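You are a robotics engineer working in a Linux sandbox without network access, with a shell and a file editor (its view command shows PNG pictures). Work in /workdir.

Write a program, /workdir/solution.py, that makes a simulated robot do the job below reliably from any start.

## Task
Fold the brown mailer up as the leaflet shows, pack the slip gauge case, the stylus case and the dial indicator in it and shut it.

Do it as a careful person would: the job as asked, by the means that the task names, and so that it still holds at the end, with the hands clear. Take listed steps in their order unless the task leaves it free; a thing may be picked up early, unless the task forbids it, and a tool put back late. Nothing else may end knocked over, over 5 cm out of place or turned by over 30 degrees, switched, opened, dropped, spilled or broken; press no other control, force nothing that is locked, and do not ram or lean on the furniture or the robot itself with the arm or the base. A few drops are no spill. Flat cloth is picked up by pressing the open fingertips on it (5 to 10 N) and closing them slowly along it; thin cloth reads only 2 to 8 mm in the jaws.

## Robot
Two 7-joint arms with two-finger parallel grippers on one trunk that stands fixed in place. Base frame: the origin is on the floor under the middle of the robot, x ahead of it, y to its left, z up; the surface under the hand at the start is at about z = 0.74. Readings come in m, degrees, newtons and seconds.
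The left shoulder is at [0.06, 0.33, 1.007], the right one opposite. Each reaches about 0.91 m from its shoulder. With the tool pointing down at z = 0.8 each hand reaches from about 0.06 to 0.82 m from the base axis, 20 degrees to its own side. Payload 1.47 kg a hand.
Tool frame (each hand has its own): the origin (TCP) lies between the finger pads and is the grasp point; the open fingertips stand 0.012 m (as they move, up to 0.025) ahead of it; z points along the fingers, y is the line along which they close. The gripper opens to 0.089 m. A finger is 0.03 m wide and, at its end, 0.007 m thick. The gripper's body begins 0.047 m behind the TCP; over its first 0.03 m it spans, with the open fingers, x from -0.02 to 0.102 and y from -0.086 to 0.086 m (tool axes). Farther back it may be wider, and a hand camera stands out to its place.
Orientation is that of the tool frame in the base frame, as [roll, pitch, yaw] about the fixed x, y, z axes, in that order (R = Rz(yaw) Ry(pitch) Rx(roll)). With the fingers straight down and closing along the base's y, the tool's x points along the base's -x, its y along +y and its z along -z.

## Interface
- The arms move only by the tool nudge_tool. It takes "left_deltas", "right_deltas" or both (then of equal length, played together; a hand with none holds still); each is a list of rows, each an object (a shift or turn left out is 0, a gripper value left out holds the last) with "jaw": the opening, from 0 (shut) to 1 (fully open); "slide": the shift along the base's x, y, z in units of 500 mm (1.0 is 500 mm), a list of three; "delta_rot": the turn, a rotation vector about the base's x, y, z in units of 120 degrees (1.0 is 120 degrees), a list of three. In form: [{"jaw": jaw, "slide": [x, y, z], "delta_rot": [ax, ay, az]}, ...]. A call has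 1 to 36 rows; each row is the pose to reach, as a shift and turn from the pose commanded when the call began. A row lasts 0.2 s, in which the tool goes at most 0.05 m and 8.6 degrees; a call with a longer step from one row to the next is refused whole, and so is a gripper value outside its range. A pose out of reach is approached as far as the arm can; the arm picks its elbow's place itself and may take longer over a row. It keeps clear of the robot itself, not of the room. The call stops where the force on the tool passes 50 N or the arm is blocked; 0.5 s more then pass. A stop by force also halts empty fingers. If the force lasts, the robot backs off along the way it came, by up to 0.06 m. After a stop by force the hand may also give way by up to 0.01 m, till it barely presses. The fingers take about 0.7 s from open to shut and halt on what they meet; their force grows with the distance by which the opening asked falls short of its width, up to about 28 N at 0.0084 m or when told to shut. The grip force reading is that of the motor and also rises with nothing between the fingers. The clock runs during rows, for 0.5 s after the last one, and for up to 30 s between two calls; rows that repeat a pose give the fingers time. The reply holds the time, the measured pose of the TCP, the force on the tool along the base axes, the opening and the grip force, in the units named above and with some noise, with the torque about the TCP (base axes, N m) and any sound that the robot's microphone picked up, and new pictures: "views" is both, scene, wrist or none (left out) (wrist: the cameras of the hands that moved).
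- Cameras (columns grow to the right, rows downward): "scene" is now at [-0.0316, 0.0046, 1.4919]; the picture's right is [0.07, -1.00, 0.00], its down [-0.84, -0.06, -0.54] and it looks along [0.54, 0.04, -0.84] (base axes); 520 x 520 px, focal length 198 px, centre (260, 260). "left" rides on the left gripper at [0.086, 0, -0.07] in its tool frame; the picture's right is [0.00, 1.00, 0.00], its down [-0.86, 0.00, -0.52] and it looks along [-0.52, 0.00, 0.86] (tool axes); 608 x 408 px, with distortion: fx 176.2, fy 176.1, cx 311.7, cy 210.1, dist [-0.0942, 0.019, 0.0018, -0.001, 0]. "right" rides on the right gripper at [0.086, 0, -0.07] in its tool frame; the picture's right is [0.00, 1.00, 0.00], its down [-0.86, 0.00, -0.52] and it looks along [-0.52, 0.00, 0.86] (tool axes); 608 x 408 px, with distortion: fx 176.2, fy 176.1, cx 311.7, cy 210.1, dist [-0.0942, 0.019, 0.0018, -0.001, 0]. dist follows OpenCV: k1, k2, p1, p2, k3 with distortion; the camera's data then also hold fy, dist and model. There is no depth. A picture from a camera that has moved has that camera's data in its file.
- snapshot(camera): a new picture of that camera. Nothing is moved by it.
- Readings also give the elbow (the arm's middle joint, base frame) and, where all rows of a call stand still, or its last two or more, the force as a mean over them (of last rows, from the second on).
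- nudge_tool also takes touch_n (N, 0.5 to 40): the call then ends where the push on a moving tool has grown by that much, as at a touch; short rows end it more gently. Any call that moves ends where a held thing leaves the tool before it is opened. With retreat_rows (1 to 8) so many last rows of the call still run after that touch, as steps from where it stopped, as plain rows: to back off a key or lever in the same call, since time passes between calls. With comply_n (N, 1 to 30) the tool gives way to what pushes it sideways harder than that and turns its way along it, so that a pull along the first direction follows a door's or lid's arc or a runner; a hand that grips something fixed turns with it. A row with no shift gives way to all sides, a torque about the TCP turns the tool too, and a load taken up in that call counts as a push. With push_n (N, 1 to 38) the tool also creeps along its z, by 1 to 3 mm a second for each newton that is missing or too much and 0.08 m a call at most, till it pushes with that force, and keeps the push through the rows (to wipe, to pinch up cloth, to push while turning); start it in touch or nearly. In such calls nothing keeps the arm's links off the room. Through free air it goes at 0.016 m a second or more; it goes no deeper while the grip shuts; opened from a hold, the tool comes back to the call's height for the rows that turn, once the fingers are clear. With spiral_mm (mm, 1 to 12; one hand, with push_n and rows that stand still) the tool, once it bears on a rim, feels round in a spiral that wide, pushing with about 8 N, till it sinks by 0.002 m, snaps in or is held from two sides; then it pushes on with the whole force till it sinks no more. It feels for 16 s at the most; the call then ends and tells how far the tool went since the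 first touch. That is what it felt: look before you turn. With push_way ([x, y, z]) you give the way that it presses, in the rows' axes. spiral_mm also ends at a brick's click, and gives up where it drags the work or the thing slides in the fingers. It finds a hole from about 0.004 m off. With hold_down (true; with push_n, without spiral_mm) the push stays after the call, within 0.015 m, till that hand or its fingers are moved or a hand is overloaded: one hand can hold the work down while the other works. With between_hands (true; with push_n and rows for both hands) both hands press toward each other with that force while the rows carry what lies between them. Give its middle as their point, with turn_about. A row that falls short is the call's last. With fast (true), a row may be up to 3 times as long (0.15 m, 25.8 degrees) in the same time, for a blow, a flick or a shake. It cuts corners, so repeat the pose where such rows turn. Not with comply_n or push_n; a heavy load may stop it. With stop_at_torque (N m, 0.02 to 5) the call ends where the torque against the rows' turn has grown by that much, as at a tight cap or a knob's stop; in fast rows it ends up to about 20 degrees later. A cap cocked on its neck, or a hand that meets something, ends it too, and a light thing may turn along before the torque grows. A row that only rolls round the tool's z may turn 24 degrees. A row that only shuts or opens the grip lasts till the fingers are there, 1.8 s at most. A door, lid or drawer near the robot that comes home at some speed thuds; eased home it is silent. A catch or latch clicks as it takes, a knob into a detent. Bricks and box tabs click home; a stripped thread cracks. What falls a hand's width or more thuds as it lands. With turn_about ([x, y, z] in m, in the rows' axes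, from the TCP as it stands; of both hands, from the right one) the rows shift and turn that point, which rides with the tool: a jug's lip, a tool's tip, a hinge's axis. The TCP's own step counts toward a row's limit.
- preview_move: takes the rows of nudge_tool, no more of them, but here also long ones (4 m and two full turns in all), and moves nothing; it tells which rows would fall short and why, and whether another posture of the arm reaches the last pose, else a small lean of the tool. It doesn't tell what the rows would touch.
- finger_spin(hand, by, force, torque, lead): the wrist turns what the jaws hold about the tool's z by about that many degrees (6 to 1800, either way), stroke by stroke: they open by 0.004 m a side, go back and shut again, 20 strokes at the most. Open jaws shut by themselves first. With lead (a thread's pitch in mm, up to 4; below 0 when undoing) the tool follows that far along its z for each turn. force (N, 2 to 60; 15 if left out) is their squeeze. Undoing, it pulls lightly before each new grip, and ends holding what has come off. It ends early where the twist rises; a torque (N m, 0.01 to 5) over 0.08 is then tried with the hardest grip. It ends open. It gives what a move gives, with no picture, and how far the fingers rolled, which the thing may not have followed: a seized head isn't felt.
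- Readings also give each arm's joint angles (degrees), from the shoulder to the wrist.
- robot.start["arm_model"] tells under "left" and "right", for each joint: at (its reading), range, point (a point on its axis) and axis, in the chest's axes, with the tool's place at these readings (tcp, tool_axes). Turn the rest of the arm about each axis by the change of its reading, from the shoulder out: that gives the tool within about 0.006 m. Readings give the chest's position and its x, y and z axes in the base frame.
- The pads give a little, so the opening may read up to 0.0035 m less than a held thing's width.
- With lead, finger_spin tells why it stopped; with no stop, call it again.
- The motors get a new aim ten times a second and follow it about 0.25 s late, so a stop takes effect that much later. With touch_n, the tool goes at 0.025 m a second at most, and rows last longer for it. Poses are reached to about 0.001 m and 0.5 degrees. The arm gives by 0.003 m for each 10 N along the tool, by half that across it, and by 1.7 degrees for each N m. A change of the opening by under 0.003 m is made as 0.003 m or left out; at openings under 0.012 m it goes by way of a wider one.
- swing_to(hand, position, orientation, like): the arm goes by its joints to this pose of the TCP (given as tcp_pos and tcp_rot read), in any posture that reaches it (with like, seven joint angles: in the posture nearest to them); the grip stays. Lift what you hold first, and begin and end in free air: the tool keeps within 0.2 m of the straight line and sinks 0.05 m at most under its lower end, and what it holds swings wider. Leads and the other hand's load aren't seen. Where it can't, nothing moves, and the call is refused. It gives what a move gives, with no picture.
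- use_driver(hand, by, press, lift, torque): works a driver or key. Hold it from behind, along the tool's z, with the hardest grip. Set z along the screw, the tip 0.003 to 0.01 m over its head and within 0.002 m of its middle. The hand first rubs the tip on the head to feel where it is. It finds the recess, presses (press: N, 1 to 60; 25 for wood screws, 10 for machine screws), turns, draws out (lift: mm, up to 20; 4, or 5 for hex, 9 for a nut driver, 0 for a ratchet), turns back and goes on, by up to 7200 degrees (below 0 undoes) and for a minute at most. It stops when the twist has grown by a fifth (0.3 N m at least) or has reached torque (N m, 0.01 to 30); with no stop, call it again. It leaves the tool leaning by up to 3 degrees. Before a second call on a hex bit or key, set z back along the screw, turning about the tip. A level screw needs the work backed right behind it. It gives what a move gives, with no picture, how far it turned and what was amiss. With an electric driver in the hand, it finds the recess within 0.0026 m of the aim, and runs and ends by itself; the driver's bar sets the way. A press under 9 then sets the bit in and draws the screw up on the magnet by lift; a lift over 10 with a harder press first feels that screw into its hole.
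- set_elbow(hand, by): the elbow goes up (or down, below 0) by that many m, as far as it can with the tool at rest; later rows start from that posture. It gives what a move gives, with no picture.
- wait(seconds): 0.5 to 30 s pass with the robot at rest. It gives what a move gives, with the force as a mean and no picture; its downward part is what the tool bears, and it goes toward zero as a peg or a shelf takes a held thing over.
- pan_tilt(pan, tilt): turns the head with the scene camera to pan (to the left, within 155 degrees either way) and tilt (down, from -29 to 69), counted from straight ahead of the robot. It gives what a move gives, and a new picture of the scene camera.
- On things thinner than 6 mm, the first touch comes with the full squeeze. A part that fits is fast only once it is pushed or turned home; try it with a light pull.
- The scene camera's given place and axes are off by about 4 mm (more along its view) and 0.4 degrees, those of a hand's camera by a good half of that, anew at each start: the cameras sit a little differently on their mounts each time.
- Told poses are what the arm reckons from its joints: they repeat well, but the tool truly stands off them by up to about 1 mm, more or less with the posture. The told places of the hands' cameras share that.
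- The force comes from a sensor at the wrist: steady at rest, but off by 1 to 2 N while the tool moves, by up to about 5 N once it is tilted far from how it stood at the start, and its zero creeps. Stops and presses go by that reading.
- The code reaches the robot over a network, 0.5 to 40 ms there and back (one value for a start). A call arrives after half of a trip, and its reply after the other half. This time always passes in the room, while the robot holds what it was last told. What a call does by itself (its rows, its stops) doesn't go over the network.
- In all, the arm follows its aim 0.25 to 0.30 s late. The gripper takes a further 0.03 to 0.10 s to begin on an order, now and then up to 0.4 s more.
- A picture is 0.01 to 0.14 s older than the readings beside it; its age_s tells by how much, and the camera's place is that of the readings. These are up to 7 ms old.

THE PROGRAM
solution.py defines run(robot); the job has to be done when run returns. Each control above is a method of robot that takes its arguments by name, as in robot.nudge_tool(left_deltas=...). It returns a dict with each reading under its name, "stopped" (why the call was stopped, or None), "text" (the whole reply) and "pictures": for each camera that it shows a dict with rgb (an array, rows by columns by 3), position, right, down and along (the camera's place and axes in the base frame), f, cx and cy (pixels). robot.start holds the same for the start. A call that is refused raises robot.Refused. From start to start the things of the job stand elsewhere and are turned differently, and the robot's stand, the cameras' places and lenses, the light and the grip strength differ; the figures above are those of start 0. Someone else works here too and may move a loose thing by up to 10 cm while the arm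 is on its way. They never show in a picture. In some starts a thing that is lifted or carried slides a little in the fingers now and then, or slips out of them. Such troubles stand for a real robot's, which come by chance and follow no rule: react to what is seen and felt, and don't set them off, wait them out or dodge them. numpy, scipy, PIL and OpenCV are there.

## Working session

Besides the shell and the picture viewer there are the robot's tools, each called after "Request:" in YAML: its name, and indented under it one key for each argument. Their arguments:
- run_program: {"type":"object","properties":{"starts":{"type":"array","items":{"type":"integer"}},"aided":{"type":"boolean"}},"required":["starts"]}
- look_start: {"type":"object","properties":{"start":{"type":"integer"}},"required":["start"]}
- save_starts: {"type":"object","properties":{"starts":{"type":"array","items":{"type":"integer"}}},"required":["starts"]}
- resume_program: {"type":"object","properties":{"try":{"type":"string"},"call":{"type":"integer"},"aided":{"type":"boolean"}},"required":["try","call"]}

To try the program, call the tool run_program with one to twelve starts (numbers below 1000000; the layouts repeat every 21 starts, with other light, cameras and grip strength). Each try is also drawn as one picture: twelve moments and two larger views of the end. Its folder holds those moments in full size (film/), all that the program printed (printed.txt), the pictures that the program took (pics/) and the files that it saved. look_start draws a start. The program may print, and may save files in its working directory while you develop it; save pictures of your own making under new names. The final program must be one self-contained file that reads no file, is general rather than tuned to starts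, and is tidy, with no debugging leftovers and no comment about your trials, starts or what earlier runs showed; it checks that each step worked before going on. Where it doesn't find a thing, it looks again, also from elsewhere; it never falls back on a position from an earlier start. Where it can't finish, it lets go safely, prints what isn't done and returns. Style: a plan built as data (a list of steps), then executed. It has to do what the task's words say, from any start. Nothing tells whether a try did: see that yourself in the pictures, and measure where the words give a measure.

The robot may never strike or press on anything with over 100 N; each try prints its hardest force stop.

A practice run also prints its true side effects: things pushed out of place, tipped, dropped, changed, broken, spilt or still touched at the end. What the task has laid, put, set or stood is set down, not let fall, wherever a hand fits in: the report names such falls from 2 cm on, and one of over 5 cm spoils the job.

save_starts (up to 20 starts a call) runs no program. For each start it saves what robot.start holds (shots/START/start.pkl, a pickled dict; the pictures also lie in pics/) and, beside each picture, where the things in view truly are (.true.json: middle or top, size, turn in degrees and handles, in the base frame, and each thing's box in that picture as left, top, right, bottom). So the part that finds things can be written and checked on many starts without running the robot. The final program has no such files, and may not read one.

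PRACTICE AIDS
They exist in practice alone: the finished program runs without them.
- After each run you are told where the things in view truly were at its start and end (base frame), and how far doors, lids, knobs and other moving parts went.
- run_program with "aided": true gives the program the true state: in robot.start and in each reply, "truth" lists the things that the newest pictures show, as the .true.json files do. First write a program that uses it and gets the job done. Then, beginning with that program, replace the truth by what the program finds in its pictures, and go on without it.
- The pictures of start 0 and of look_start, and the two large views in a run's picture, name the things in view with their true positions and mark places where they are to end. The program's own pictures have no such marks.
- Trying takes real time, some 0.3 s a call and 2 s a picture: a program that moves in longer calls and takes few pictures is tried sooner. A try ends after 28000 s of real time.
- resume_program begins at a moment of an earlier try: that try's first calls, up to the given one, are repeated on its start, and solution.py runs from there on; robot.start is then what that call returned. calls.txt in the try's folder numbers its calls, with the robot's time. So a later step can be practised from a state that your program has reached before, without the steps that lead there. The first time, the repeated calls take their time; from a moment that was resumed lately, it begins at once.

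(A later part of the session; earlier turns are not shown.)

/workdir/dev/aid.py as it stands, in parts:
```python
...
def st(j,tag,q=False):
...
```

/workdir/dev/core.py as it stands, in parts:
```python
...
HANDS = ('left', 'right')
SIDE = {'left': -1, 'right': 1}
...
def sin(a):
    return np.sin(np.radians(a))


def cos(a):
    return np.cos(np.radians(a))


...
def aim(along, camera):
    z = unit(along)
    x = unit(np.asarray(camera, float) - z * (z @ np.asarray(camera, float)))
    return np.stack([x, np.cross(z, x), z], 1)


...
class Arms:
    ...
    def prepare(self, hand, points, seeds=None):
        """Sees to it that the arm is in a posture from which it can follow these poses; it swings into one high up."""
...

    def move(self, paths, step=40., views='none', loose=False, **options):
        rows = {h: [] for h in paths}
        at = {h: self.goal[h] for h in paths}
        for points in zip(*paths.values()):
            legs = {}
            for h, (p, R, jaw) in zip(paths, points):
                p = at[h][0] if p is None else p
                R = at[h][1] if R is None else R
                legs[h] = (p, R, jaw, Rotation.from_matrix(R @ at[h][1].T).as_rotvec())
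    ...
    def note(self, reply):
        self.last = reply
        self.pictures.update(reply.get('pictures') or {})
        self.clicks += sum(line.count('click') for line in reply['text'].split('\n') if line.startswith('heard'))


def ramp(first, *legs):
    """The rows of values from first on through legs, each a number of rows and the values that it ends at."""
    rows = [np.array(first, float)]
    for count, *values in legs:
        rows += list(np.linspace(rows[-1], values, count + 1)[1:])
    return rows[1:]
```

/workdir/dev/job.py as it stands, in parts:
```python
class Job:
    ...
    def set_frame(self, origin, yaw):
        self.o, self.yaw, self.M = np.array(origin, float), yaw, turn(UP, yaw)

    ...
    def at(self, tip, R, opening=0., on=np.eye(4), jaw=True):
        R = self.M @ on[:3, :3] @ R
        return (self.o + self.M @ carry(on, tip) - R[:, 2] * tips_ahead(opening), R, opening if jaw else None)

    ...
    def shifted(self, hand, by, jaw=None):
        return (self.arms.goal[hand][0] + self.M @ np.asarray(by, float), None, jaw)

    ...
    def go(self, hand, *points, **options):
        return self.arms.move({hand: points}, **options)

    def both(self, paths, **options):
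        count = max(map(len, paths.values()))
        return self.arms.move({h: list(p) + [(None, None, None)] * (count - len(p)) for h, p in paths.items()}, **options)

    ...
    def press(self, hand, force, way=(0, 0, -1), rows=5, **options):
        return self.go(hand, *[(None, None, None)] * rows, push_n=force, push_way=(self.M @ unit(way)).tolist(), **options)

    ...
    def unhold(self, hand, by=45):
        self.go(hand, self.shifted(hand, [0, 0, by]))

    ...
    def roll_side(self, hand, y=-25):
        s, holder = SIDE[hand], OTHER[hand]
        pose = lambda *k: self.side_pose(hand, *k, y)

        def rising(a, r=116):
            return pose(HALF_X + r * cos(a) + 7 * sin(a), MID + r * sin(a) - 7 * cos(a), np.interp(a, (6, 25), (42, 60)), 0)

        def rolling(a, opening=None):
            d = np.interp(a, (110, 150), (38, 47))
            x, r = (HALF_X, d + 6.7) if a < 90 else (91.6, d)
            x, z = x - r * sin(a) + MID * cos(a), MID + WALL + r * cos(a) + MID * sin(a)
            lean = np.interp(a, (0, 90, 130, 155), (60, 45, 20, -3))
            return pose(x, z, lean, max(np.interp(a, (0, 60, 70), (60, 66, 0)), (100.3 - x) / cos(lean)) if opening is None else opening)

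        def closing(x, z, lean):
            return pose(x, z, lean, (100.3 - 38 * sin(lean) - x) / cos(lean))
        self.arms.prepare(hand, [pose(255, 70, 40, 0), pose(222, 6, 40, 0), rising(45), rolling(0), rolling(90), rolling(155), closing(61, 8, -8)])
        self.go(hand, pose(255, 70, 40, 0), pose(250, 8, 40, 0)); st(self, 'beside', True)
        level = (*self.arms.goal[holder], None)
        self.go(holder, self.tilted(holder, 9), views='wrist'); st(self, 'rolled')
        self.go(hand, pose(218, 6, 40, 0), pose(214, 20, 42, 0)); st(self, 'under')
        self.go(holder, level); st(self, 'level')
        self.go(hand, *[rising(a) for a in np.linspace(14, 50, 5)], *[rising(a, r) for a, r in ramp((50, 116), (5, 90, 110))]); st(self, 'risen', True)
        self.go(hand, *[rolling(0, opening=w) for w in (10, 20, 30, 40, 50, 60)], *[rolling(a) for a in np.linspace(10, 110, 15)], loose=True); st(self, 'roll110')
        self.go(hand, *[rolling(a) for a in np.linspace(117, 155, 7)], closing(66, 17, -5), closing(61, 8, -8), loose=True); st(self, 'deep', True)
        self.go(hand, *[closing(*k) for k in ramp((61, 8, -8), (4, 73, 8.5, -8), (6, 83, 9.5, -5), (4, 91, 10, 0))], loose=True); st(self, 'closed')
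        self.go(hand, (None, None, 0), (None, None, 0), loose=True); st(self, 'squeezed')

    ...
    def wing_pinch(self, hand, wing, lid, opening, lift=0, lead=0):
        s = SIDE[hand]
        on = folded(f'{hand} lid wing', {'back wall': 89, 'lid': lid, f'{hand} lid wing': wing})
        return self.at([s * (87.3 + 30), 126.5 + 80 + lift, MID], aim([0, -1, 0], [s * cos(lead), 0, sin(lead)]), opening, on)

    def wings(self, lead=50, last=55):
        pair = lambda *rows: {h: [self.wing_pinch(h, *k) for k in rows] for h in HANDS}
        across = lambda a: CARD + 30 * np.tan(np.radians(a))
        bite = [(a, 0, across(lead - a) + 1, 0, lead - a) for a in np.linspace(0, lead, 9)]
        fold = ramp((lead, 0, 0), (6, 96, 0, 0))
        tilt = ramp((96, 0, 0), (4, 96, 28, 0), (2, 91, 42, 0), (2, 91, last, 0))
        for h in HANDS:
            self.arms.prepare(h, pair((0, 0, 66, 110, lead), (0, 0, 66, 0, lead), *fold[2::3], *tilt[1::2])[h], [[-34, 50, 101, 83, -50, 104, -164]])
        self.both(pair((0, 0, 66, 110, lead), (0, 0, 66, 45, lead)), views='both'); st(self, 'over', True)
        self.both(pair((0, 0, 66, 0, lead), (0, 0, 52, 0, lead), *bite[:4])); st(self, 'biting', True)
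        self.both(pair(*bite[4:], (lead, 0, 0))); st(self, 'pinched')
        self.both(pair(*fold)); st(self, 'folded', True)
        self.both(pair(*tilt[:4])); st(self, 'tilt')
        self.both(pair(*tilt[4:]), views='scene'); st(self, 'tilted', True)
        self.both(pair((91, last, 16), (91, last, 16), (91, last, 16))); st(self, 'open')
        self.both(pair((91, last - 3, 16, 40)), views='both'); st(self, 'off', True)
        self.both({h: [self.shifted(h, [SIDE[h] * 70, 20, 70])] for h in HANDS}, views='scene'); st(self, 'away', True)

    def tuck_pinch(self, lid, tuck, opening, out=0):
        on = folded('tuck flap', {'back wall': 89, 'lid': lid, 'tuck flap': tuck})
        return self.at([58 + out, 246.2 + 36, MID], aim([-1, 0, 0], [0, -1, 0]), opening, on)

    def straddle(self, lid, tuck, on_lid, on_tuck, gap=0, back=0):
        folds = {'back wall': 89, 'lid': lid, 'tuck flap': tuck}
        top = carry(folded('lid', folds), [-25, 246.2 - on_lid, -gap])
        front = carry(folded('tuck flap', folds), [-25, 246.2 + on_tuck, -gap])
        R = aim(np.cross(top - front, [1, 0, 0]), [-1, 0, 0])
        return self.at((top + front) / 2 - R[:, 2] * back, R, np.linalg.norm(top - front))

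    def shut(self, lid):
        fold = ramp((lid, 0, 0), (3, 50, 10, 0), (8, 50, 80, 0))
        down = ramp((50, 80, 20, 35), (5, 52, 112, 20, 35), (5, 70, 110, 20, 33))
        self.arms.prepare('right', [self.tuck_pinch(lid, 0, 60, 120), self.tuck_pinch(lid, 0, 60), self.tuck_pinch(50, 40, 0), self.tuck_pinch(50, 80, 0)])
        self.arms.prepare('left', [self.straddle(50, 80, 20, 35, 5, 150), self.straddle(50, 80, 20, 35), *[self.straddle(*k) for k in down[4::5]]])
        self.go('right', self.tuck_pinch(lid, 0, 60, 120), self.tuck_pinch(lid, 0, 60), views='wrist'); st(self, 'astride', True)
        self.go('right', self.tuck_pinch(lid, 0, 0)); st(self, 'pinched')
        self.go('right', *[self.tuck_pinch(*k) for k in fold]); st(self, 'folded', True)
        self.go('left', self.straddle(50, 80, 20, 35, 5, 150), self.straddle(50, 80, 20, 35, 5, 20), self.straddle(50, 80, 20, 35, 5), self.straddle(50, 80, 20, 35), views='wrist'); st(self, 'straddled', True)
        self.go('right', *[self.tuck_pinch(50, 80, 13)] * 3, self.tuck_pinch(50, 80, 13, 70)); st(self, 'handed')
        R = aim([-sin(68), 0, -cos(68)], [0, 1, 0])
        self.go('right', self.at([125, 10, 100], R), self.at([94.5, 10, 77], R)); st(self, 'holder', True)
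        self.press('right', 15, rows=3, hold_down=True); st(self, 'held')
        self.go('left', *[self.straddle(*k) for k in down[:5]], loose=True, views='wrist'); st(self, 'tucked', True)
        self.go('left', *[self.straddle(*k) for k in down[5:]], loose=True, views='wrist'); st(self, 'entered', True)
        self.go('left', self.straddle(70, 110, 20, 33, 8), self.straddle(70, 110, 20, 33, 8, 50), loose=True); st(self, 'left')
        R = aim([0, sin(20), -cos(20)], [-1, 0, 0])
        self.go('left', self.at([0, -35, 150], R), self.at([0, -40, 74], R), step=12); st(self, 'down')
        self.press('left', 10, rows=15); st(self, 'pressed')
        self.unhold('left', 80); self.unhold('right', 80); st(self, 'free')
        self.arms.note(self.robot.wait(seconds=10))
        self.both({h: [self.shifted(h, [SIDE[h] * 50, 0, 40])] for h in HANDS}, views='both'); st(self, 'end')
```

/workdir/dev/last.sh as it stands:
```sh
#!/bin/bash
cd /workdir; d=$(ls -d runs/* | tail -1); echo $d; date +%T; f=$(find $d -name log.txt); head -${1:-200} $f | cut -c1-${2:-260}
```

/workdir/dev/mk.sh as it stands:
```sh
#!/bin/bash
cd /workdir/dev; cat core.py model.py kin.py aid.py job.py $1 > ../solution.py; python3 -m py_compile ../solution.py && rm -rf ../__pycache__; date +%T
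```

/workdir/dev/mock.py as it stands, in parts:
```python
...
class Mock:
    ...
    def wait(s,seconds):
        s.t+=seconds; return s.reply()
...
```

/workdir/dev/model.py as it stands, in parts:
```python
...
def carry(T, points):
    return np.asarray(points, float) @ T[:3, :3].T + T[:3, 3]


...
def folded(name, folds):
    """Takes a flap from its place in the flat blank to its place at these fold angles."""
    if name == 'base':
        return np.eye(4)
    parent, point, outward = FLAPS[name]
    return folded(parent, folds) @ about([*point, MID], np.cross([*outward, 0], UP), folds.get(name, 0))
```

```bash
cd /workdir; dev/last.sh 200 330 | tail -n +14
```

```text
squeezed t245 L(-96.1,-24.2,11.2) F(0.7,-0.2,2.9) w9 R(94.9,-24.5,35.2) F(0.1,0.2,0.3) w10 B(0,1,2) y-90 t0 bw~89 fw=90 lbe=90 lfe=90 liw=110 low=90 lwt=71 rfe=90 riw=87 row=90 rwt=94 
above t247 L(-94.5,-20.4,71.5) F(-0.1,0.0,-0.1) w0 R(94.8,-24.6,35.1) F(0.2,-0.3,0.0) w10 B(-0,-0,2) y-90 t0 bw~88 fw=90 lbe=90 lfe=90 liw=101 low=90 lwt=79 rfe=90 riw=87 row=90 rwt=94 
pressed t249 L(-92.8,-19.8,66.9) F(-5.3,-6.5,24.2) w0 R(95.0,-24.7,35.1) F(0.5,1.0,0.0) w10 B(-0,-0,1) y-90 t0 bw~88 fw=90 lbe=90 lfe=90 liw=86 low=90 lwt=94 rfe=90 riw=87 row=90 rwt=94 heard: click, click
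off t250 L(-94.7,-20.0,84.6) F(-0.1,0.0,-0.1) w0 R(94.7,-24.8,35.1) F(0.2,-0.1,0.0) w10 B(-0,-0,2) y-90 t0 bw~89 fw=90 lbe=90 lfe=90 liw=86 low=90 lwt=93 rfe=90 riw=87 row=90 rwt=94 
clicks 2
free t252 L(-94.5,-20.0,84.7) F(-0.1,0.1,0.1) w0 R(95.6,-24.6,114.6) F(0.8,-0.0,0.0) w26 B(-1,-0,1) y-90 t0 bw~89 lbe=90 lfe=90 liw=86 low=90 lwt=93 rfe=90 riw=87 row=90 rwt=92 
[501.       4.6667 740.    ] -90.0
SWING left [ -31.   52.   97.   77.  -52.  104. -167.] [ -31.3   49.8   94.6   77.1  -50.1  102.4 -168.3] 1.6999999999999886
SWING right [ -29.   51.   96.   76.  -52.  104. -167.] [ -29.6   49.4   93.7   76.1  -49.9  102.5 -167.6] 2.3999999999999773
over t262 L(-117.1,64.4,192.0) F(-0.1,0.0,0.2) w66 q[-38,57,91,95,-56,89,-163] R(116.7,65.5,191.0) F(0.3,-0.3,0.0) w66 q[-36,57,90,94,-56,89,-163] B(-0,0,1) y-90 t0 bw~89 lbe=90 low=90 lwt=93 rbe=90 riw=87 row=90 rwt=92 
biting t264 L(-116.0,54.2,146.3) F(-2.4,0.3,-0.2) w24 q[-39,58,88,100,-58,84,-161] R(116.0,55.2,146.4) F(2.6,-0.1,-0.3) w24 q[-37,58,88,99,-58,84,-161] B(2,-0,2) y-90 t0 bw~89 lbe=90 llw=16 low=90 lwt=93 rbe=90 riw=87 rlw=15 row=90 rwt=92 
pinched t271 L(-107.0,41.1,146.6) F(-2.0,0.2,-0.3) w3 R(106.1,41.7,146.3) F(2.5,-0.2,-0.3) w3 B(-0,1,2) y-91 t0 bw~90 lbe=90 llw=51 low=90 lwt=93 rbe=90 riw=87 rlw=49 row=90 rwt=92 
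folded t273 L(-84.5,33.6,146.2) F(-3.0,0.3,-0.2) w3 q[-36,52,84,102,-52,79,-113] R(84.0,35.3,145.6) F(3.3,-0.3,-0.4) w3 q[-34,52,84,101,-52,79,-113] B(-1,0,2) y-91 t0 bw~90 lbe=90 liw=86 llw=97 lwt=93 rbe=90 riw=87 rlw=96 row=90 rwt=92 
STOPPED stopped in row 3 (right hand): the held thing left the tool; the commanded pose is now the measured one
tilt t275 L(-84.7,8.8,133.1) F(-1.7,0.0,0.7) w3 R(83.8,9.6,133.2) F(2.3,0.2,0.6) w3 B(-1,0,2) y-91 t0 bw~99 liw=86 llw=97 low=90 lwt=93 lid=16 rbe=90 riw=87 rlw=95 row=90 rwt=92 
tilted t276 L(-86.9,-19.0,88.6) F(-0.6,-1.0,-0.1) w3 q[-44,27,85,149,-119,57,-46] R(86.3,-18.5,90.1) F(1.8,0.8,2.4) w3 q[-40,27,83,148,-117,58,-46] B(-0,2,2) y-91 t0 bw~116 lfe=90 liw=86 llw=92 low=90 lwt=93 lid=52 rfe=90 riw=87 rlw=90 row=90 rwt=92 
open t278 L(-87.1,-19.1,89.4) F(-0.4,-0.2,0.1) w16 R(86.6,-18.9,88.6) F(2.0,-0.4,-0.7) w16 B(1,2,1) y-90 t0 bw~104 lfe=90 liw=86 llw=83 low=90 lwt=93 rbe=90 rfe=90 riw=87 rlw=83 row=90 rwt=92 
off t279 L(-87.1,-48.7,117.8) F(-1.0,0.1,-0.3) w16 q[-61,28,106,153,-108,56,-54] R(86.6,-49.3,118.5) F(1.8,-0.1,-1.3) w16 q[-58,26,104,151,-107,56,-53] B(-1,-62,17) y-91 t15 bw~85 fw=90 liw=86 llw=84 low=90 lwt=93 lid=18 riw=87 rlw=82 row=90 rwt=92 
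away t280 L(-156.4,-28.7,188.5) F(0.2,0.1,0.0) w16 q[-88,48,122,158,-104,58,-77] R(157.0,-29.1,188.5) F(1.0,-0.3,-0.6) w16 q[-86,47,122,157,-104,59,-75] B(1,-49,1) y-89 t0 bw~100 fw=90 liw=86 llw=47 low=90 lwt=93 lid=19 riw=87 rlw=45 row=90 rwt=92 
lid 19.0
[451.6232   3.7345 740.    ] -89.12593368534267
SWING right [-27.   3.   9. 129.  77. 103.  28.] [-29.3   3.6  12.1 128.8  76.9 102.9  28.3] 4.899999999999977
SWING left [-26. -28.  59. 114.  20.  73. 117.] [-25.5 -27.5  58.2 114.2  18.7  73.2 118.1] 5.199999999999989
astride t295 L(-24.4,-58.8,305.0) F(-0.1,-0.1,0.6) w16 q[-26,-27,58,114,19,73,118] R(57.3,14.0,213.8) F(1.3,-0.1,-0.3) w60 q[-14,17,16,133,88,86,12] B(11,27,2) y-88 t0 bw=90 fw=90 liw=84 llw=47 low=90 lwt=95 lid=23 riw=84 rlw=45 rwt=95 
pinched t296 L(-24.4,-58.7,305.0) F(-0.2,-0.1,0.4) w16 R(57.6,15.6,215.8) F(1.4,0.5,3.5) w3 B(13,19,2) y-90 t0 bw=90 fw=90 liw=84 llw=46 low=90 lwt=95 lid=24 riw=84 rlw=45 rwt=95 tf=-6 
folded t301 L(-24.5,-58.8,305.0) F(-0.1,0.2,0.4) w16 q[-26,-27,58,114,19,73,118] R(56.4,-51.7,130.2) F(0.6,3.6,17.7) w5 q[-15,25,16,142,87,85,-116] B(12,5,7) y-89 t5 bw=91 fw=90 liw=83 llw=29 low=89 lwt=96 lid=31 riw=83 rlw=28 rwt=96 tf=100 
straddled t303 L(-23.6,-27.6,135.7) F(-0.3,5.1,11.7) w48 q[-45,-17,86,133,15,39,123] R(57.9,-60.1,119.8) F(3.4,-6.5,0.1) w3 q[-15,26,15,142,86,84,-115] B(12,3,2) y-87 t0 bw=91 fw=90 liw=84 llw=12 low=90 lwt=95 lid=41 riw=84 rlw=12 rwt=95 tf=87 
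handed t305 L(-25.8,-34.1,129.6) F(-0.5,-0.7,2.9) w46 R(129.0,-59.6,114.8) F(1.0,-0.1,0.1) w13 B(10,2,2) y-88 t0 bw=91 fw=90 liw=84 llw=6 low=90 lwt=95 lid=47 riw=84 rlw=6 rwt=95 tf=79 
STOPPED stopped in row 7 (left hand): the held thing left the tool; the commanded pose is now the measured one
holder t307 L(-25.9,-34.2,129.2) F(-1.1,-0.4,1.9) w45 q[-46,-17,88,133,15,40,123] R(95.0,10.1,76.6) F(1.9,-0.1,-0.4) w0 q[-9,23,11,133,79,66,-63] B(-8,11,2) y-80 t0 bw=91 fw=90 liw=84 llw=4 low=90 lwt=95 lid=50 riw=84 rlw=3 rwt=95 tf=72 
held t308 L(-25.8,-34.4,129.8) F(-0.4,0.1,1.6) w45 R(94.8,10.0,65.5) F(4.3,-3.6,13.5) w0 B(-8,11,1) y-80 t0 bw=91 fw=90 liw=84 llw=4 low=90 lwt=95 lid=50 riw=84 rlw=3 rwt=95 tf=70 
tucked t310 L(-27.3,-35.9,113.4) F(0.2,-2.8,3.1) w36 q[-34,-36,89,149,19,14,133] R(94.1,11.4,65.2) F(3.4,-2.7,15.6) w0 q[-9,25,11,132,79,67,-64] B(-9,13,1) y-81 t0 bw=91 fw=90 liw=84 llw=-2 low=90 lwt=95 lid=58 riw=84 rlw=-4 rwt=95 tf=90 
LOOSE stopped in row 5 (left hand): the held thing left the tool; the commanded pose is now the measured one
entered t313 L(-24.6,-39.6,89.5) F(0.3,-0.5,1.1) w35 q[-36,-52,105,154,26,-3,146] R(95.1,10.0,46.4) F(0.8,0.1,-0.1) w0 q[-9,28,11,132,80,65,-67] B(-9,29,2) y-87 t0 bw~124 fw=91 lfe=90 liw=84 llw=-14 low=90 lwt=95 lid=70 riw=84 rlw=-14 rwt=95 tf=69 
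left t314 L(-24.7,-78.5,127.2) F(-0.5,-0.1,-0.2) w47 R(95.0,9.7,45.3) F(0.9,-0.3,0.1) w0 B(-11,30,2) y-88 t0 bw=91 fw=91 lfe=90 liw=84 llw=3 lwt=95 lid=39 riw=84 rwt=95 tf=52 
down t318 L(-0.4,-40.0,74.0) F(-0.0,-0.3,0.4) w0 R(95.0,9.6,45.4) F(1.0,-0.2,0.1) w0 B(-11,56,2) y-86 t0 bw~112 fw=91 lfe=90 liw=84 llw=3 low=90 lwt=95 lid=45 riw=84 rwt=95 tf=56 
pressed t321 L(0.1,-40.5,21.5) F(0.3,-0.5,1.3) w0 R(95.0,9.6,45.4) F(0.9,-0.2,0.2) w0 B(-12,66,2) y-86 t0 bw=91 fw=91 lfe=90 liw=84 low=90 lwt=95 lid=60 riw=84 rlw=-5 rwt=95 tf=69 
free t323 L(-0.0,-40.2,100.7) F(-0.2,-0.1,0.1) w0 R(95.5,9.6,125.4) F(0.8,-0.3,-0.3) w0 B(-12,67,2) y-86 t0 bw~109 fw=91 lfe=90 liw=84 llw=3 low=90 lwt=95 lid=39 riw=84 rwt=95 tf=52 
end t335 L(-50.3,-40.1,140.9) F(-0.2,0.1,-0.3) w0 R(144.7,9.8,165.0) F(0.5,-0.3,0.0) w0 B(-12,67,2) y-86 t0 bw~109 fw=91 liw=84 llw=3 low=90 lwt=95 lid=39 riw=84 row=90 rwt=95 tf=52 
```

```bash
cd /workdir/dev; python3 - <<'EOF'
s=open('core.py').read()
s=s.replace("loose=False","loose=True")
open('core.py','w').write(s)
s=open('job.py').read()
a=s.index("        self.both(pair((91, last, 16), (91, last, 16)")
b=s.index("    def tuck_pinch(")
s=s[:a]+'''
    def leave_wing(self, hand, lid=55):
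        self.go(hand, *[self.wing_pinch(hand, 89, lid, 16)] * 3, self.wing_pinch(hand, 89, lid, 16, 45)); st(self, 'off', True)
        self.go(hand, self.shifted(hand, [SIDE[hand] * 70, 20, 70])); st(self, 'away', True)

'''+s[b:]
s=s[:s.index("    def shut(")]
s+='''    def shut(self, lid=55):
        fold = ramp((lid, 0, 0), (10, lid, 80, 0))
        down = ramp((lid, 80, 20, 35), (5, lid, 112, 20, 35), (5, 71, 110, 20, 33))
        self.leave_wing('right')
        self.arms.prepare('right', [self.tuck_pinch(lid, 0, 40, 120), self.tuck_pinch(lid, 0, 40), self.tuck_pinch(lid, 40, 0), self.tuck_pinch(lid, 80, 0)], [[-26, 22, 28, 135, 86, 80, -19]])
        self.go('right', self.tuck_pinch(lid, 0, 40, 120), self.tuck_pinch(lid, 0, 40), views='wrist'); st(self, 'astride', True)
        self.go('right', self.tuck_pinch(lid, 0, 0)); st(self, 'pinched')
        self.leave_wing('left')
        self.go('right', *[self.tuck_pinch(*k) for k in fold]); st(self, 'folded', True)
        self.arms.prepare('left', [self.straddle(lid, 80, 20, 35, 5, 150), self.straddle(lid, 80, 20, 35), *[self.straddle(*k) for k in down[4::5]]], [[20, 0, 10, 110, 0, 70, 110]])
        self.go('left', self.straddle(lid, 80, 20, 35, 5, 150), self.straddle(lid, 80, 20, 35, 5, 20), self.straddle(lid, 80, 20, 35, 5), self.straddle(lid, 80, 20, 35), views='wrist'); st(self, 'straddled', True)
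        self.go('right', *[self.tuck_pinch(lid, 80, 13)] * 3, self.tuck_pinch(lid, 80, 13, 70)); st(self, 'handed')
        R = aim([-sin(68), 0, -cos(68)], [0, 1, 0])
        self.go('right', self.at([125, 10, 100], R), self.at([94.5, 10, 77], R)); st(self, 'holder', True)
        self.press('right', 15, rows=3, hold_down=True); st(self, 'held')
        self.go('left', *[self.straddle(*k) for k in down[:5]], views='wrist'); st(self, 'tucked', True)
        self.go('left', *[self.straddle(*k) for k in down[5:]]); st(self, 'entered', True)

        def on_lid(angle, lean, opening):
            R = aim([0, sin(lean), -cos(lean)], [-1, 0, 0])
            tip = carry(folded('lid', {'back wall': 89, 'lid': angle}), [-25, 226.2, 0])
            return self.at(tip - np.array([0, cos(lean), sin(lean)]) * opening / 2, R, opening)
        self.go('left', *[on_lid(*k) for k in ramp((71, 45, 35), (2, 71, 38, 46), (5, 73, -8, 46))]); st(self, 'turned', True)
        self.go('left', *[on_lid(a, -8, 46) for a in (78, 83, 88)], views='wrist'); st(self, 'down')
        self.press('left', 10, rows=15); st(self, 'pressed')
        self.unhold('right', 80); self.unhold('left', 80); st(self, 'free')
        self.arms.note(self.robot.wait(seconds=10))
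        self.both({h: [self.shifted(h, [SIDE[h] * 50, 0, 40])] for h in HANDS}, views='both'); st(self, 'end')
'''
open('job.py','w').write(s)
EOF
cat > e5.py <<'EOF'
def run(robot):
    j=Job(robot)
    j.set_frame([501.3,4.6,740],-90.5); st(j,'x')
    j.shut()
EOF
./mk.sh e5.py; sed -n 138,152p ../runs/032_start10/calls.txt | tr '\n' ';'
```

```text
10:57:53
138 251.7 s nudge_tool;139 253.1 s nudge_tool;140 254.7 s nudge_tool;141 256.4 s swing_to;142 257.8 s nudge_tool;143 260.2 s swing_to;144 262.4 s nudge_tool;145 264.4 s nudge_tool;146 271.4 s nudge_tool;147 273.2 s nudge_tool;148 274.6 s nudge_tool;149 276.3 s nudge_tool;150 277.7 s nudge_tool;151 278.9 s nudge_tool;152 280.1 s nudge_tool;
```

Request:
resume_program:
  try: "032_start10"
  call: 149
  aided: true

```text
start 10: the program ran to its end; ended at 338 s after 24 calls; force stops 0; side effects: gauge mailer flap is still touched; picture: runs/033_start10/film.png
truly, at the start (base frame, m): brown mailer middle [0.538, 0.05, 0.741], turned -105.0 degrees; slip gauge case middle [0.395, -0.307, 0.749], turned 161.0 degrees; brown mailer inside top [0.542, 0.049, 0.743], turned -105.0 degrees; stylus case middle [0.561, -0.338, 0.748], turned 43.0 degrees; dial indicator middle [0.404, 0.35, 0.748], turned 21.0 degrees; brown mailer right inner wall middle [0.485, -0.145, 0.741], turned to 0.0 degrees (shut 90.0, open 0.0); brown mailer right wall top middle [0.494, -0.111, 0.741], turned to 0.0 degrees (shut 90.0, open 0.0); brown mailer front wall middle [0.447, 0.075, 0.741], turned to 0.0 degrees (shut 90.0, open 0.0); brown mailer left front ear middle [0.48, 0.193, 0.741], turned to -0.0 degrees (shut 90.0, open 0.0); brown mailer right outer wall middle [0.504, -0.076, 0.741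], turned to 0.0 degrees (shut 90.0, open 0.0); brown mailer right front ear middle [0.416, -0.044, 0.741], turned to -0.0 degrees (shut 90.0, open 0.0); brown mailer left outer wall middle [0.572, 0.177, 0.741], turned to 0.0 degrees (shut 90.0, open 0.0); brown mailer left wall top middle [0.581, 0.211, 0.741], turned to 0.0 degrees (shut 90.0, open 0.0); brown mailer right back ear middle [0.595, -0.092, 0.741], turned to 0.0 degrees (shut 90.0, open 0.0); brown mailer left inner wall middle [0.59, 0.246, 0.741], turned to 0.0 degrees (shut 90.0, open 0.0); brown mailer back wall middle [0.629, 0.026, 0.741], turned to -0.0 degrees (shut 90.0, open 0.0)
truly, at the end (base frame, m): brown mailer middle [0.713, -0.083, 0.835], turned -83.0 degrees; slip gauge case middle [0.359, -0.29, 0.749], turned 176.0 degrees; stylus case middle [0.405, -0.331, 0.748], turned 43.0 degrees; dial indicator middle [0.404, 0.35, 0.748], turned 21.0 degrees; brown mailer tuck flap middle [0.516, -0.085, 0.89], turned to -11.0 degrees (shut 90.0, open 0.0); brown mailer right lid wing middle [0.618, -0.173, 0.917], turned to 50.9 degrees (shut 90.0, open 0.0); brown mailer lid middle [0.603, -0.072, 0.896], turned to 21.0 degrees (shut 90.0, open 0.0); brown mailer left lid wing middle [0.594, 0.015, 0.84], turned to 51.3 degrees (shut 90.0, open 0.0); brown mailer right outer wall middle [0.693, -0.175, 0.879], turned to 89.6 degrees (shut 90.0, open 0.0); brown mailer back wall middle [0.693, -0.06, 0.897], turned to 90.8 degrees (shut 90.0, open 0.0); brown mailer left wall top middle [0.639, 0.002, 0.813], turned to 92.7 degrees (shut 90.0, open 0.0); brown mailer left outer wall middle [0.67, 0.006, 0.805], turned to 89.6 degrees (shut 90.0, open 0.0)
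truly, parts that move: brown mailer right inner wall turns from 90 (shut) to 0 (open) degrees: 0 at the start, 0 to 87.2 on the way, 87.2 at the end; brown mailer right wall top turns from 90 (shut) to 0 (open) degrees: 0 at the start, 0 to 93.7 on the way, 92.2 at the end; brown mailer front wall turns from 90 (shut) to 0 (open) degrees: 0 at the start, 0 to 90.5 on the way, 90.3 at the end; brown mailer left front ear turns from 90 (shut) to 0 (open) degrees: -0 at the start, -0 to 90.1 on the way, 89.5 at the end; brown mailer right outer wall turns from 90 (shut) to 0 (open) degrees: 0 at the start, 0 to 90.4 on the way, 89.6 at the end; brown mailer right front ear turns from 90 (shut) to 0 (open) degrees: -0 at the start, -0 to -0 on the way, -0 at the end; brown mailer left outer wall turns from 90 (shut) to 0 (open) degrees: 0 at the start, 0 to 90.4 on the way, 89.6 at the end; brown mailer left wall top turns from 90 (shut) to 0 (open) degrees: 0 at the start, 0 to 99.1 on the way, 92.7 at the end
```

```bash
cd /workdir; dev/last.sh 200 330 | sed -E 's/ (liw|low|lwt|riw|row|rwt|lfe|lbe|rfe|rbe)=(8[4-9]|9[0-5])//g'
```

```text
runs/033_start10
11:03:10
x t276 L(-86.7,-19.9,88.7) F(-0.6,-1.0,-0.1) w3 R(86.5,-17.9,90.2) F(1.8,0.8,2.4) w3 B(-0,2,2) y-91 t0 bw~116 llw=92 lid=52 rlw=90 
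off t278 L(-86.7,-19.4,88.8) F(-0.2,-0.1,1.7) w3 q[-44,27,85,149,-119,57,-46] R(87.8,-56.3,114.4) F(1.1,-0.3,-0.8) w16 q[-57,25,104,153,-109,58,-50] B(-0,4,2) y-90 t0 bw~116 fw=90 llw=91 lid=52 rlw=88 
away t279 L(-86.7,-19.4,88.8) F(-0.2,0.5,1.7) w3 q[-44,27,85,149,-119,57,-46] R(158.3,-37.5,184.5) F(1.0,0.0,-0.7) w16 q[-86,47,123,160,-108,61,-73] B(-0,4,2) y-90 t0 bw=91 fw=90 llw=91 lid=52 rlw=88 
SWING right [-41.  -3.  21. 136.  77. 105.  -9.] [-42.9  -3.3  23.  136.4  77.5 104.9  -9.2] 4.399999999999977
astride t288 L(-86.8,-19.4,88.8) F(0.1,0.1,1.4) w3 q[-44,27,85,149,-119,57,-46] R(58.9,-62.0,158.6) F(1.3,0.0,0.0) w40 q[-26,24,28,138,86,80,-33] B(1,5,2) y-89 t0 bw~116 fw=90 lid=52 rlw=88 
pinched t289 L(-86.6,-19.7,88.3) F(1.1,-0.6,-1.0) w3 R(57.3,-63.3,158.9) F(0.3,0.4,2.6) w3 B(-1,5,2) y-89 t1 bw~117 fw=90 lid=54 rlw=88 
off t291 L(-87.1,-56.1,116.1) F(-0.1,-0.0,0.0) w16 q[-61,28,106,155,-112,58,-51] R(57.8,-63.7,158.4) F(0.5,-0.4,2.6) w3 q[-26,24,28,138,86,80,-33] B(1,5,2) y-89 t0 bw~117 fw=90 lid=54 rlw=88 
away t292 L(-157.6,-36.1,186.1) F(-0.1,-0.6,0.2) w16 q[-89,49,123,160,-109,59,-76] R(57.7,-63.9,158.3) F(0.8,-0.9,2.6) w3 q[-26,24,28,138,86,80,-33] B(1,5,2) y-89 t0 bw~117 fw=90 lid=54 rlw=88 
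folded t295 L(-157.7,-36.0,186.0) F(0.0,0.0,0.0) w16 q[-89,49,123,161,-109,59,-76] R(57.4,-60.7,111.1) F(1.3,-0.1,0.1) w3 q[-24,33,26,135,85,77,-118] B(-1,128,156) y-90 t92 bw~173 fw=90 lid=35 rlw=87 tf=5 
SWING left [ 25. -12.  18. 116.  -7.  65. 134.] [ 22.6 -11.9  19.7 115.4  -6.2  64.7 134.1] 6.099999999999966
straddled t306 L(-25.0,-38.4,123.3) F(-2.6,0.3,7.3) w46 q[20,4,20,131,-22,34,146] R(57.9,-61.0,108.8) F(3.6,-0.5,-2.1) w6 q[-24,32,26,135,85,76,-117] B(9,133,111) y-93 t82 bw=91 fw=90 llw=87 lid=35 rlw=86 tf=14 
handed t307 L(-24.8,-40.1,119.5) F(-0.0,0.1,0.1) w45 R(127.3,-61.4,110.8) F(1.1,-0.1,-0.1) w14 B(73,134,84) y-89 t77 bw~170 fw=90 llw=87 lid=35 rlw=86 tf=4 
holder t310 L(-25.0,-40.1,119.4) F(-0.1,-0.1,0.3) w45 q[20,5,20,131,-21,34,146] R(94.1,10.1,77.6) F(1.4,-1.1,1.5) w8 q[-17,29,20,125,76,62,-59] B(-6,198,74) y-78 t88 bw=91 fw=90 llw=86 lid=33 rlw=86 tf=-31 
held t311 L(-25.1,-40.2,119.4) F(-0.1,-0.1,0.2) w45 R(94.2,10.9,67.2) F(2.0,-0.7,2.6) w9 B(-6,199,72) y-78 t90 bw=91 fw=90 llw=86 lid=33 rlw=86 tf=-33 
tucked t315 L(-25.4,-31.3,114.2) F(-0.2,-0.2,0.1) w36 q[129,31,-84,146,-4,3,147] R(93.5,10.4,52.4) F(0.9,-0.6,2.1) w9 q[-17,33,20,124,76,61,-62] B(-9,196,76) y-78 t96 bw=91 fw=90 llw=86 lid=33 rlw=86 tf=-40 
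entered t316 L(-25.2,-41.7,88.0) F(0.2,-0.2,-0.2) w36 q[130,51,-75,152,3,-10,158] R(93.5,10.4,52.4) F(1.0,-0.6,2.1) w9 q[-17,33,20,124,76,61,-62] B(-9,196,76) y-78 t96 bw=91 fw=90 llw=86 lid=33 rlw=86 tf=-40 
turned t320 L(-24.9,-55.2,100.9) F(-0.1,0.2,0.5) w46 q[81,23,-49,113,24,61,108] R(93.5,10.4,52.4) F(0.8,-0.6,1.8) w9 q[-17,33,20,124,76,61,-62] B(-9,196,76) y-78 t96 bw=91 fw=90 llw=86 lid=33 rlw=86 tf=-40 
down t321 L(-26.3,-59.8,76.9) F(-0.3,-0.0,0.3) w46 R(93.5,10.4,52.4) F(0.9,-0.5,2.0) w9 B(-9,196,76) y-78 t96 bw=91 fw=90 llw=86 lid=33 rlw=86 tf=-40 
pressed t324 L(-25.1,-59.9,30.6) F(0.6,0.2,2.0) w46 R(93.4,10.1,51.9) F(0.2,-1.3,0.1) w6 B(-20,181,104) y-78 t111 bw=91 llw=86 lid=33 rlw=86 tf=-54 
free t326 L(-25.8,-59.9,109.5) F(-0.5,-0.0,0.4) w46 R(93.5,9.9,131.6) F(0.7,-0.2,0.1) w3 B(18,220,95) y-83 t90 bw=91 fw=90 llw=51 lid=21 rlw=51 tf=-24 
end t338 L(-74.9,-60.0,150.4) F(-0.0,0.4,0.5) w46 R(144.2,9.7,171.7) F(0.7,-0.3,-0.9) w3 B(86,212,95) y-83 t77 bw=91 llw=51 lid=21 rlw=51 tf=-11 
```

```bash
cd /workdir/dev; python3 - <<'EOF'
s=open('job.py').read()
s=s.replace("top = carry(folded('lid', folds), [-25, 246.2 - on_lid, -gap])","top = carry(folded('lid', folds), [-25, 246.2 - on_lid, 0])")
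s=s[:s.index("    def shut(")]
s+='''    def hand_over(self, lid=55):
        self.leave_wing('right')
        self.arms.prepare('right', [self.tuck_pinch(lid, 0, 40, 120), self.tuck_pinch(lid, 0, 40), self.tuck_pinch(lid, 40, 0), self.tuck_pinch(lid, 80, 0)], [[-26, 22, 28, 135, 86, 80, -19]])
        self.go('right', self.tuck_pinch(lid, 0, 40, 120), self.tuck_pinch(lid, 0, 40), views='wrist'); st(self, 'astride', True)
        self.go('right', self.tuck_pinch(lid, 0, 0)); st(self, 'pinched')
        self.leave_wing('left')

    def shut(self, lid=55, r=45):
        down = ramp((lid, 80, r, 32), (5, lid, 112, r, 34), (5, 71, 110, r, 32))
        self.arms.prepare('left', [self.straddle(lid, 0, r, 30, 3, 100), self.straddle(lid, 0, r, 30, 3), self.straddle(lid, 80, r, 32), *[self.straddle(*k) for k in down[4::5]]], [[20, 0, 10, 110, 0, 70, 110]])
        self.go('left', self.straddle(lid, 0, r, 30, 3, 100), self.straddle(lid, 0, r, 30, 3, 10), self.straddle(lid, 0, r, 30, 3), views='wrist'); st(self, 'straddled', True)
        for angles in (np.linspace(8, 40, 5), np.linspace(48, 80, 5)):
            self.both({'right': [self.tuck_pinch(lid, a, 0) for a in angles], 'left': [self.straddle(lid, a, r, 32, 3 if a < 75 else 0) for a in angles]}); st(self, 'folded', True)
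        self.go('right', *[self.tuck_pinch(lid, 80, 13)] * 3, self.tuck_pinch(lid, 80, 13, 70)); st(self, 'handed')
        R = aim([-sin(68), 0, -cos(68)], [0, 1, 0])
        self.go('right', self.at([125, 10, 100], R), self.at([94.5, 10, 77], R)); st(self, 'holder', True)
        self.press('right', 15, rows=3, hold_down=True); st(self, 'held')
        self.go('left', *[self.straddle(*k) for k in down[:5]], views='wrist'); st(self, 'tucked', True)
        self.go('left', *[self.straddle(*k) for k in down[5:]]); st(self, 'entered', True)

        def on_lid(angle, lean, opening):
            R = aim([0, sin(lean), -cos(lean)], [-1, 0, 0])
            tip = carry(folded('lid', {'back wall': 89, 'lid': angle}), [-25, 246.2 - r, 0])
            return self.at(tip - np.array([0, cos(lean), sin(lean)]) * opening / 2, R, opening)
        self.go('left', *[on_lid(*k) for k in ramp((71, 22, 47), (2, 71, 18, 64), (4, 73, -10, 70))]); st(self, 'turned', True)
        self.go('left', *[on_lid(a, -10, 70) for a in (78, 83, 88)], views='wrist'); st(self, 'down')
        self.press('left', 10, rows=15); st(self, 'pressed')
        self.unhold('right', 80); self.unhold('left', 80); st(self, 'free')
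        self.arms.note(self.robot.wait(seconds=10))
        self.both({h: [self.shifted(h, [SIDE[h] * 50, 0, 40])] for h in HANDS}, views='both'); st(self, 'end')
'''
open('job.py','w').write(s)
EOF
cat > e5.py <<'EOF'
def run(robot):
    j=Job(robot)
    j.set_frame([503,4.6,740],-90); st(j,'x')
    j.shut()
EOF
./mk.sh e5.py; sed -n 149,159p ../runs/033_start10/calls.txt | tr '\n' ';'
```

```text
11:04:10
149 276.3 s nudge_tool;150 277.9 s nudge_tool;151 279.1 s nudge_tool;152 280.5 s nudge_tool;153 284.9 s swing_to;154 287.9 s nudge_tool;155 289.3 s nudge_tool;156 290.9 s nudge_tool;157 292.0 s nudge_tool;158 295.4 s nudge_tool;159 296.8 s nudge_tool;
```

Request:
resume_program:
  try: "033_start10"
  call: 157
  aided: true

```text
start 10: the program ran to its end; ended at 325 s after 16 calls; force stops 0; side effects: gauge mailer flap is still touched; picture: runs/034_start10/film.png
truly, at the start (base frame, m): brown mailer middle [0.538, 0.05, 0.741], turned -105.0 degrees; slip gauge case middle [0.395, -0.307, 0.749], turned 161.0 degrees; brown mailer inside top [0.542, 0.049, 0.743], turned -105.0 degrees; stylus case middle [0.561, -0.338, 0.748], turned 43.0 degrees; dial indicator middle [0.404, 0.35, 0.748], turned 21.0 degrees; brown mailer right inner wall middle [0.485, -0.145, 0.741], turned to 0.0 degrees (shut 90.0, open 0.0); brown mailer right wall top middle [0.494, -0.111, 0.741], turned to 0.0 degrees (shut 90.0, open 0.0); brown mailer front wall middle [0.447, 0.075, 0.741], turned to 0.0 degrees (shut 90.0, open 0.0); brown mailer left front ear middle [0.48, 0.193, 0.741], turned to -0.0 degrees (shut 90.0, open 0.0); brown mailer right outer wall middle [0.504, -0.076, 0.741], turned to 0.0 degrees (shut 90.0, open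 0.0); brown mailer right front ear middle [0.416, -0.044, 0.741], turned to -0.0 degrees (shut 90.0, open 0.0); brown mailer left outer wall middle [0.572, 0.177, 0.741], turned to 0.0 degrees (shut 90.0, open 0.0); brown mailer left wall top middle [0.581, 0.211, 0.741], turned to 0.0 degrees (shut 90.0, open 0.0); brown mailer right back ear middle [0.595, -0.092, 0.741], turned to 0.0 degrees (shut 90.0, open 0.0); brown mailer left inner wall middle [0.59, 0.246, 0.741], turned to 0.0 degrees (shut 90.0, open 0.0); brown mailer back wall middle [0.629, 0.026, 0.741], turned to -0.0 degrees (shut 90.0, open 0.0)
truly, at the end (base frame, m): slip gauge case middle [0.359, -0.29, 0.749], turned 176.0 degrees; stylus case middle [0.405, -0.331, 0.748], turned 43.0 degrees; dial indicator middle [0.404, 0.35, 0.748], turned 21.0 degrees; brown mailer tuck flap middle [0.514, -0.088, 0.893], turned to -13.0 degrees (shut 90.0, open 0.0); brown mailer right lid wing middle [0.611, -0.169, 0.914], turned to 86.3 degrees (shut 90.0, open 0.0); brown mailer lid middle [0.601, -0.078, 0.903], turned to 33.9 degrees (shut 90.0, open 0.0); brown mailer right wall top middle [0.643, -0.18, 0.899], turned to 92.2 degrees (shut 90.0, open 0.0); brown mailer right inner wall middle [0.673, -0.18, 0.886], turned to 87.2 degrees (shut 90.0, open 0.0); brown mailer right outer wall middle [0.673, -0.186, 0.888], turned to 89.6 degrees (shut 90.0, open 0.0); brown mailer front wall middle [0.645, -0.118, 0.799], turned to 90.3 degrees (shut 90.0, open 0.0); brown mailer left lid wing middle [0.601, -0.005, 0.848], turned to 86.5 degrees (shut 90.0, open 0.0); brown mailer back wall middle [0.69, -0.073, 0.903], turned to 91.1 degrees (shut 90.0, open 0.0); brown mailer left wall top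 middle [0.632, -0.004, 0.828], turned to 92.9 degrees (shut 90.0, open 0.0); brown mailer left outer wall middle [0.661, -0.004, 0.814], turned to 89.6 degrees (shut 90.0, open 0.0)
truly, parts that move: brown mailer right inner wall turns from 90 (shut) to 0 (open) degrees: 0 at the start, 0 to 87.2 on the way, 87.2 at the end; brown mailer right wall top turns from 90 (shut) to 0 (open) degrees: 0 at the start, 0 to 92.2 on the way, 92.2 at the end; brown mailer front wall turns from 90 (shut) to 0 (open) degrees: 0 at the start, 0 to 90.3 on the way, 90.3 at the end; brown mailer left front ear turns from 90 (shut) to 0 (open) degrees: -0 at the start, -0 to -0 on the way, -0 at the end; brown mailer right outer wall turns from 90 (shut) to 0 (open) degrees: 0 at the start, 0 to 89.6 on the way, 89.6 at the end; brown mailer right front ear turns from 90 (shut) to 0 (open) degrees: -0 at the start, -0 to -0 on the way, -0 at the end; brown mailer left outer wall turns from 90 (shut) to 0 (open) degrees: 0 at the start, 0 to 89.6 on the way, 89.6 at the end; brown mailer left wall top turns from 90 (shut) to 0 (open) degrees: 0 at the start, 0 to 92.9 on the way, 92.9 at the end
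```

```bash
cd /workdir; dev/last.sh 200 330 | sed -E 's/ (liw|low|lwt|riw|row|rwt|lfe|lbe|rfe|rbe)=(8[4-9]|9[0-5])//g'
```

```text
runs/034_start10
11:07:01
x t292 L(-158.4,-36.7,186.0) F(0.2,-0.1,-0.2) w16 R(55.6,-66.9,158.0) F(1.2,-0.8,3.1) w3 B(-0,1,2) y-89 t0 bw~117 fw=90 llw=88 lid=54 rlw=88 
NO POSTURE left
SHORT left [ 36.9  33.2 103.5] 29.6 [-12.0, 101.5, 140.6, 80.5, -86.2, 131.0, -175.3]
straddled t297 L(-54.0,15.9,236.0) F(-0.5,0.9,0.3) w75 q[-12,102,141,80,-86,131,-175] R(56.4,-66.4,157.7) F(0.4,0.6,1.9) w3 q[-28,24,30,138,86,79,-33] B(-0,2,2) y-89 t0 bw=91 fw=90 llw=88 lid=54 rlw=88 left hand out of reach, approached as far as the arm can: row 12 (row 12: joint 7 at its end 
SHORT right [ 3.9  1.6 22.2] 37.9 [-27.5, 24.3, 29.7, 137.9, 85.6, 78.8, -34.9]
SHORT left [ 45.8  32.9 109.1] 23.8 [-9.3, 103.8, 145.0, 80.7, -90.1, 134.1, -175.2]
folded t298 L(-53.9,15.6,235.6) F(-0.2,0.8,0.3) w78 q[-9,104,145,81,-90,134,-175] R(56.2,-66.2,156.4) F(1.0,-1.1,2.3) w3 q[-28,24,30,138,86,79,-35] B(1,3,2) y-89 t0 bw=91 fw=90 llw=88 lid=54 rlw=88 left hand out of reach, approached as far as the arm can: row 1 (row 1: joint 7 at its end (1 is 
SHORT right [-6.6  0.9 40.4] 70.6 [-27.5, 24.9, 29.5, 138.0, 85.6, 78.6, -42.9]
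SHORT left [ 45.9  33.2 115.5] 29.1 [-9.5, 104.0, 144.9, 81.1, -90.0, 134.0, -175.0]
folded t299 L(-53.8,14.3,233.3) F(0.1,0.5,0.2) w73 q[-10,104,145,81,-90,134,-175] R(56.9,-66.6,152.1) F(1.2,-0.6,0.7) w3 q[-28,25,30,138,86,79,-43] B(2,7,2) y-89 t0 bw=91 fw=90 llw=88 lid=54 rlw=88 tf=8 left hand out of reach, approached as far as the arm can: row 1 (row 1: joint 7 at its end (
handed t302 L(-53.7,14.3,233.3) F(-0.8,0.2,0.1) w73 R(128.3,-61.0,111.3) F(1.2,-0.1,-0.5) w14 B(74,118,84) y-90 t66 bw=91 fw=90 llw=88 lid=43 rlw=88 tf=4 
holder t305 L(-53.7,14.2,233.4) F(-0.3,0.6,-0.1) w73 q[-10,104,145,81,-90,134,-175] R(94.4,10.5,77.8) F(1.7,-0.3,2.0) w8 q[-19,30,22,124,74,62,-58] B(25,202,81) y-86 t90 bw=91 fw=90 llw=87 lid=35 rlw=87 tf=-35 
held t306 L(-53.7,14.2,233.4) F(-0.2,0.6,-0.1) w73 R(93.8,9.4,68.6) F(2.0,-0.7,2.8) w8 B(23,200,82) y-86 t93 bw=91 fw=90 llw=87 lid=35 rlw=87 tf=-38 
SHORT left [ 43.8  31.8 118. ] 37.6 [-9.4, 103.9, 144.6, 80.9, -89.9, 133.9, -175.5]
tucked t308 L(-51.7,13.3,229.2) F(-0.6,0.6,0.0) w59 q[-9,104,145,81,-90,134,-176] R(94.0,9.5,54.6) F(1.4,-1.0,2.5) w8 q[-18,34,22,123,74,61,-61] B(20,196,87) y-86 t100 bw=91 fw=90 llw=87 lid=35 rlw=87 tf=-45 left hand out of reach, approached as far as the arm can: row 1 (row 1: joint 7 at its 
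SHORT left [ 56.3  31.9 141.8] 48.0 [-9.6, 104.0, 144.3, 81.6, -90.1, 134.0, -175.3]
entered t308 L(-51.5,11.6,226.3) F(-0.5,0.4,-0.1) w48 q[-10,104,144,82,-90,134,-175] R(93.9,9.5,53.5) F(1.2,-0.8,2.4) w8 q[-18,34,22,123,74,61,-61] B(20,196,87) y-86 t100 bw=91 fw=90 llw=87 lid=35 rlw=87 tf=-46 left hand out of reach, approached as far as the arm can: row 1 (row 1: joint 7 at i
SHORT left [ 52.9  30.1 124.1] 23.8 [-12.3, 103.9, 140.3, 85.0, -88.4, 131.3, -175.4]
turned t309 L(-50.3,7.8,219.2) F(-0.4,0.6,0.3) w56 q[-12,104,140,85,-88,131,-175] R(94.0,9.3,53.5) F(0.8,-0.6,2.1) w8 q[-18,34,22,123,74,61,-61] B(20,196,88) y-86 t100 bw=91 fw=90 llw=87 lid=35 rlw=87 tf=-46 left hand out of reach, approached as far as the arm can: row 1 (row 1: joint 7 at its 
SHORT left [ 55.7  30.  141.6] 23.8 [-10.9, 105.4, 142.5, 85.5, -90.4, 133.1, -175.2]
down t310 L(-50.9,7.6,220.5) F(-0.1,0.6,0.0) w70 R(93.9,9.4,53.5) F(1.1,-0.7,2.1) w8 B(20,196,88) y-86 t100 bw=91 fw=90 llw=87 lid=35 rlw=87 tf=-46 left hand out of reach, approached as far as the arm can: row 1 (row 1: joint 7 at its end (1 is at the shoulder); short by 0.034 m and 6.0 degrees
pressed t312 L(-51.9,7.6,210.6) F(-0.1,0.5,0.2) w70 R(93.9,9.4,53.5) F(1.1,-0.7,2.1) w8 B(20,196,88) y-86 t100 bw=91 fw=90 llw=87 lid=35 rlw=87 tf=-46 left hand out of reach, approached as far as the arm can: row 3 (row 3: joint 7 at its end (1 is at the shoulder); short by 0.0 m and 0.0 degree
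free t314 L(-51.0,7.8,291.2) F(-0.5,0.6,-0.3) w70 R(94.1,9.8,132.3) F(0.8,-0.0,-0.2) w3 B(38,203,93) y-86 t80 bw=91 fw=90 llw=86 lid=34 rlw=86 tf=-25 
end t325 L(-93.0,7.2,324.6) F(-0.4,0.5,0.1) w70 R(144.2,9.1,172.9) F(0.6,-0.0,-0.7) w3  bw=91 fw=90 llw=86 lid=34 rlw=86 tf=-13 left hand out of reach, approached as far as the arm can: row 2 (row 2: joint 7 at its end (1 is at the shoulder); short by 0.011 m and 0.0 degrees)
```

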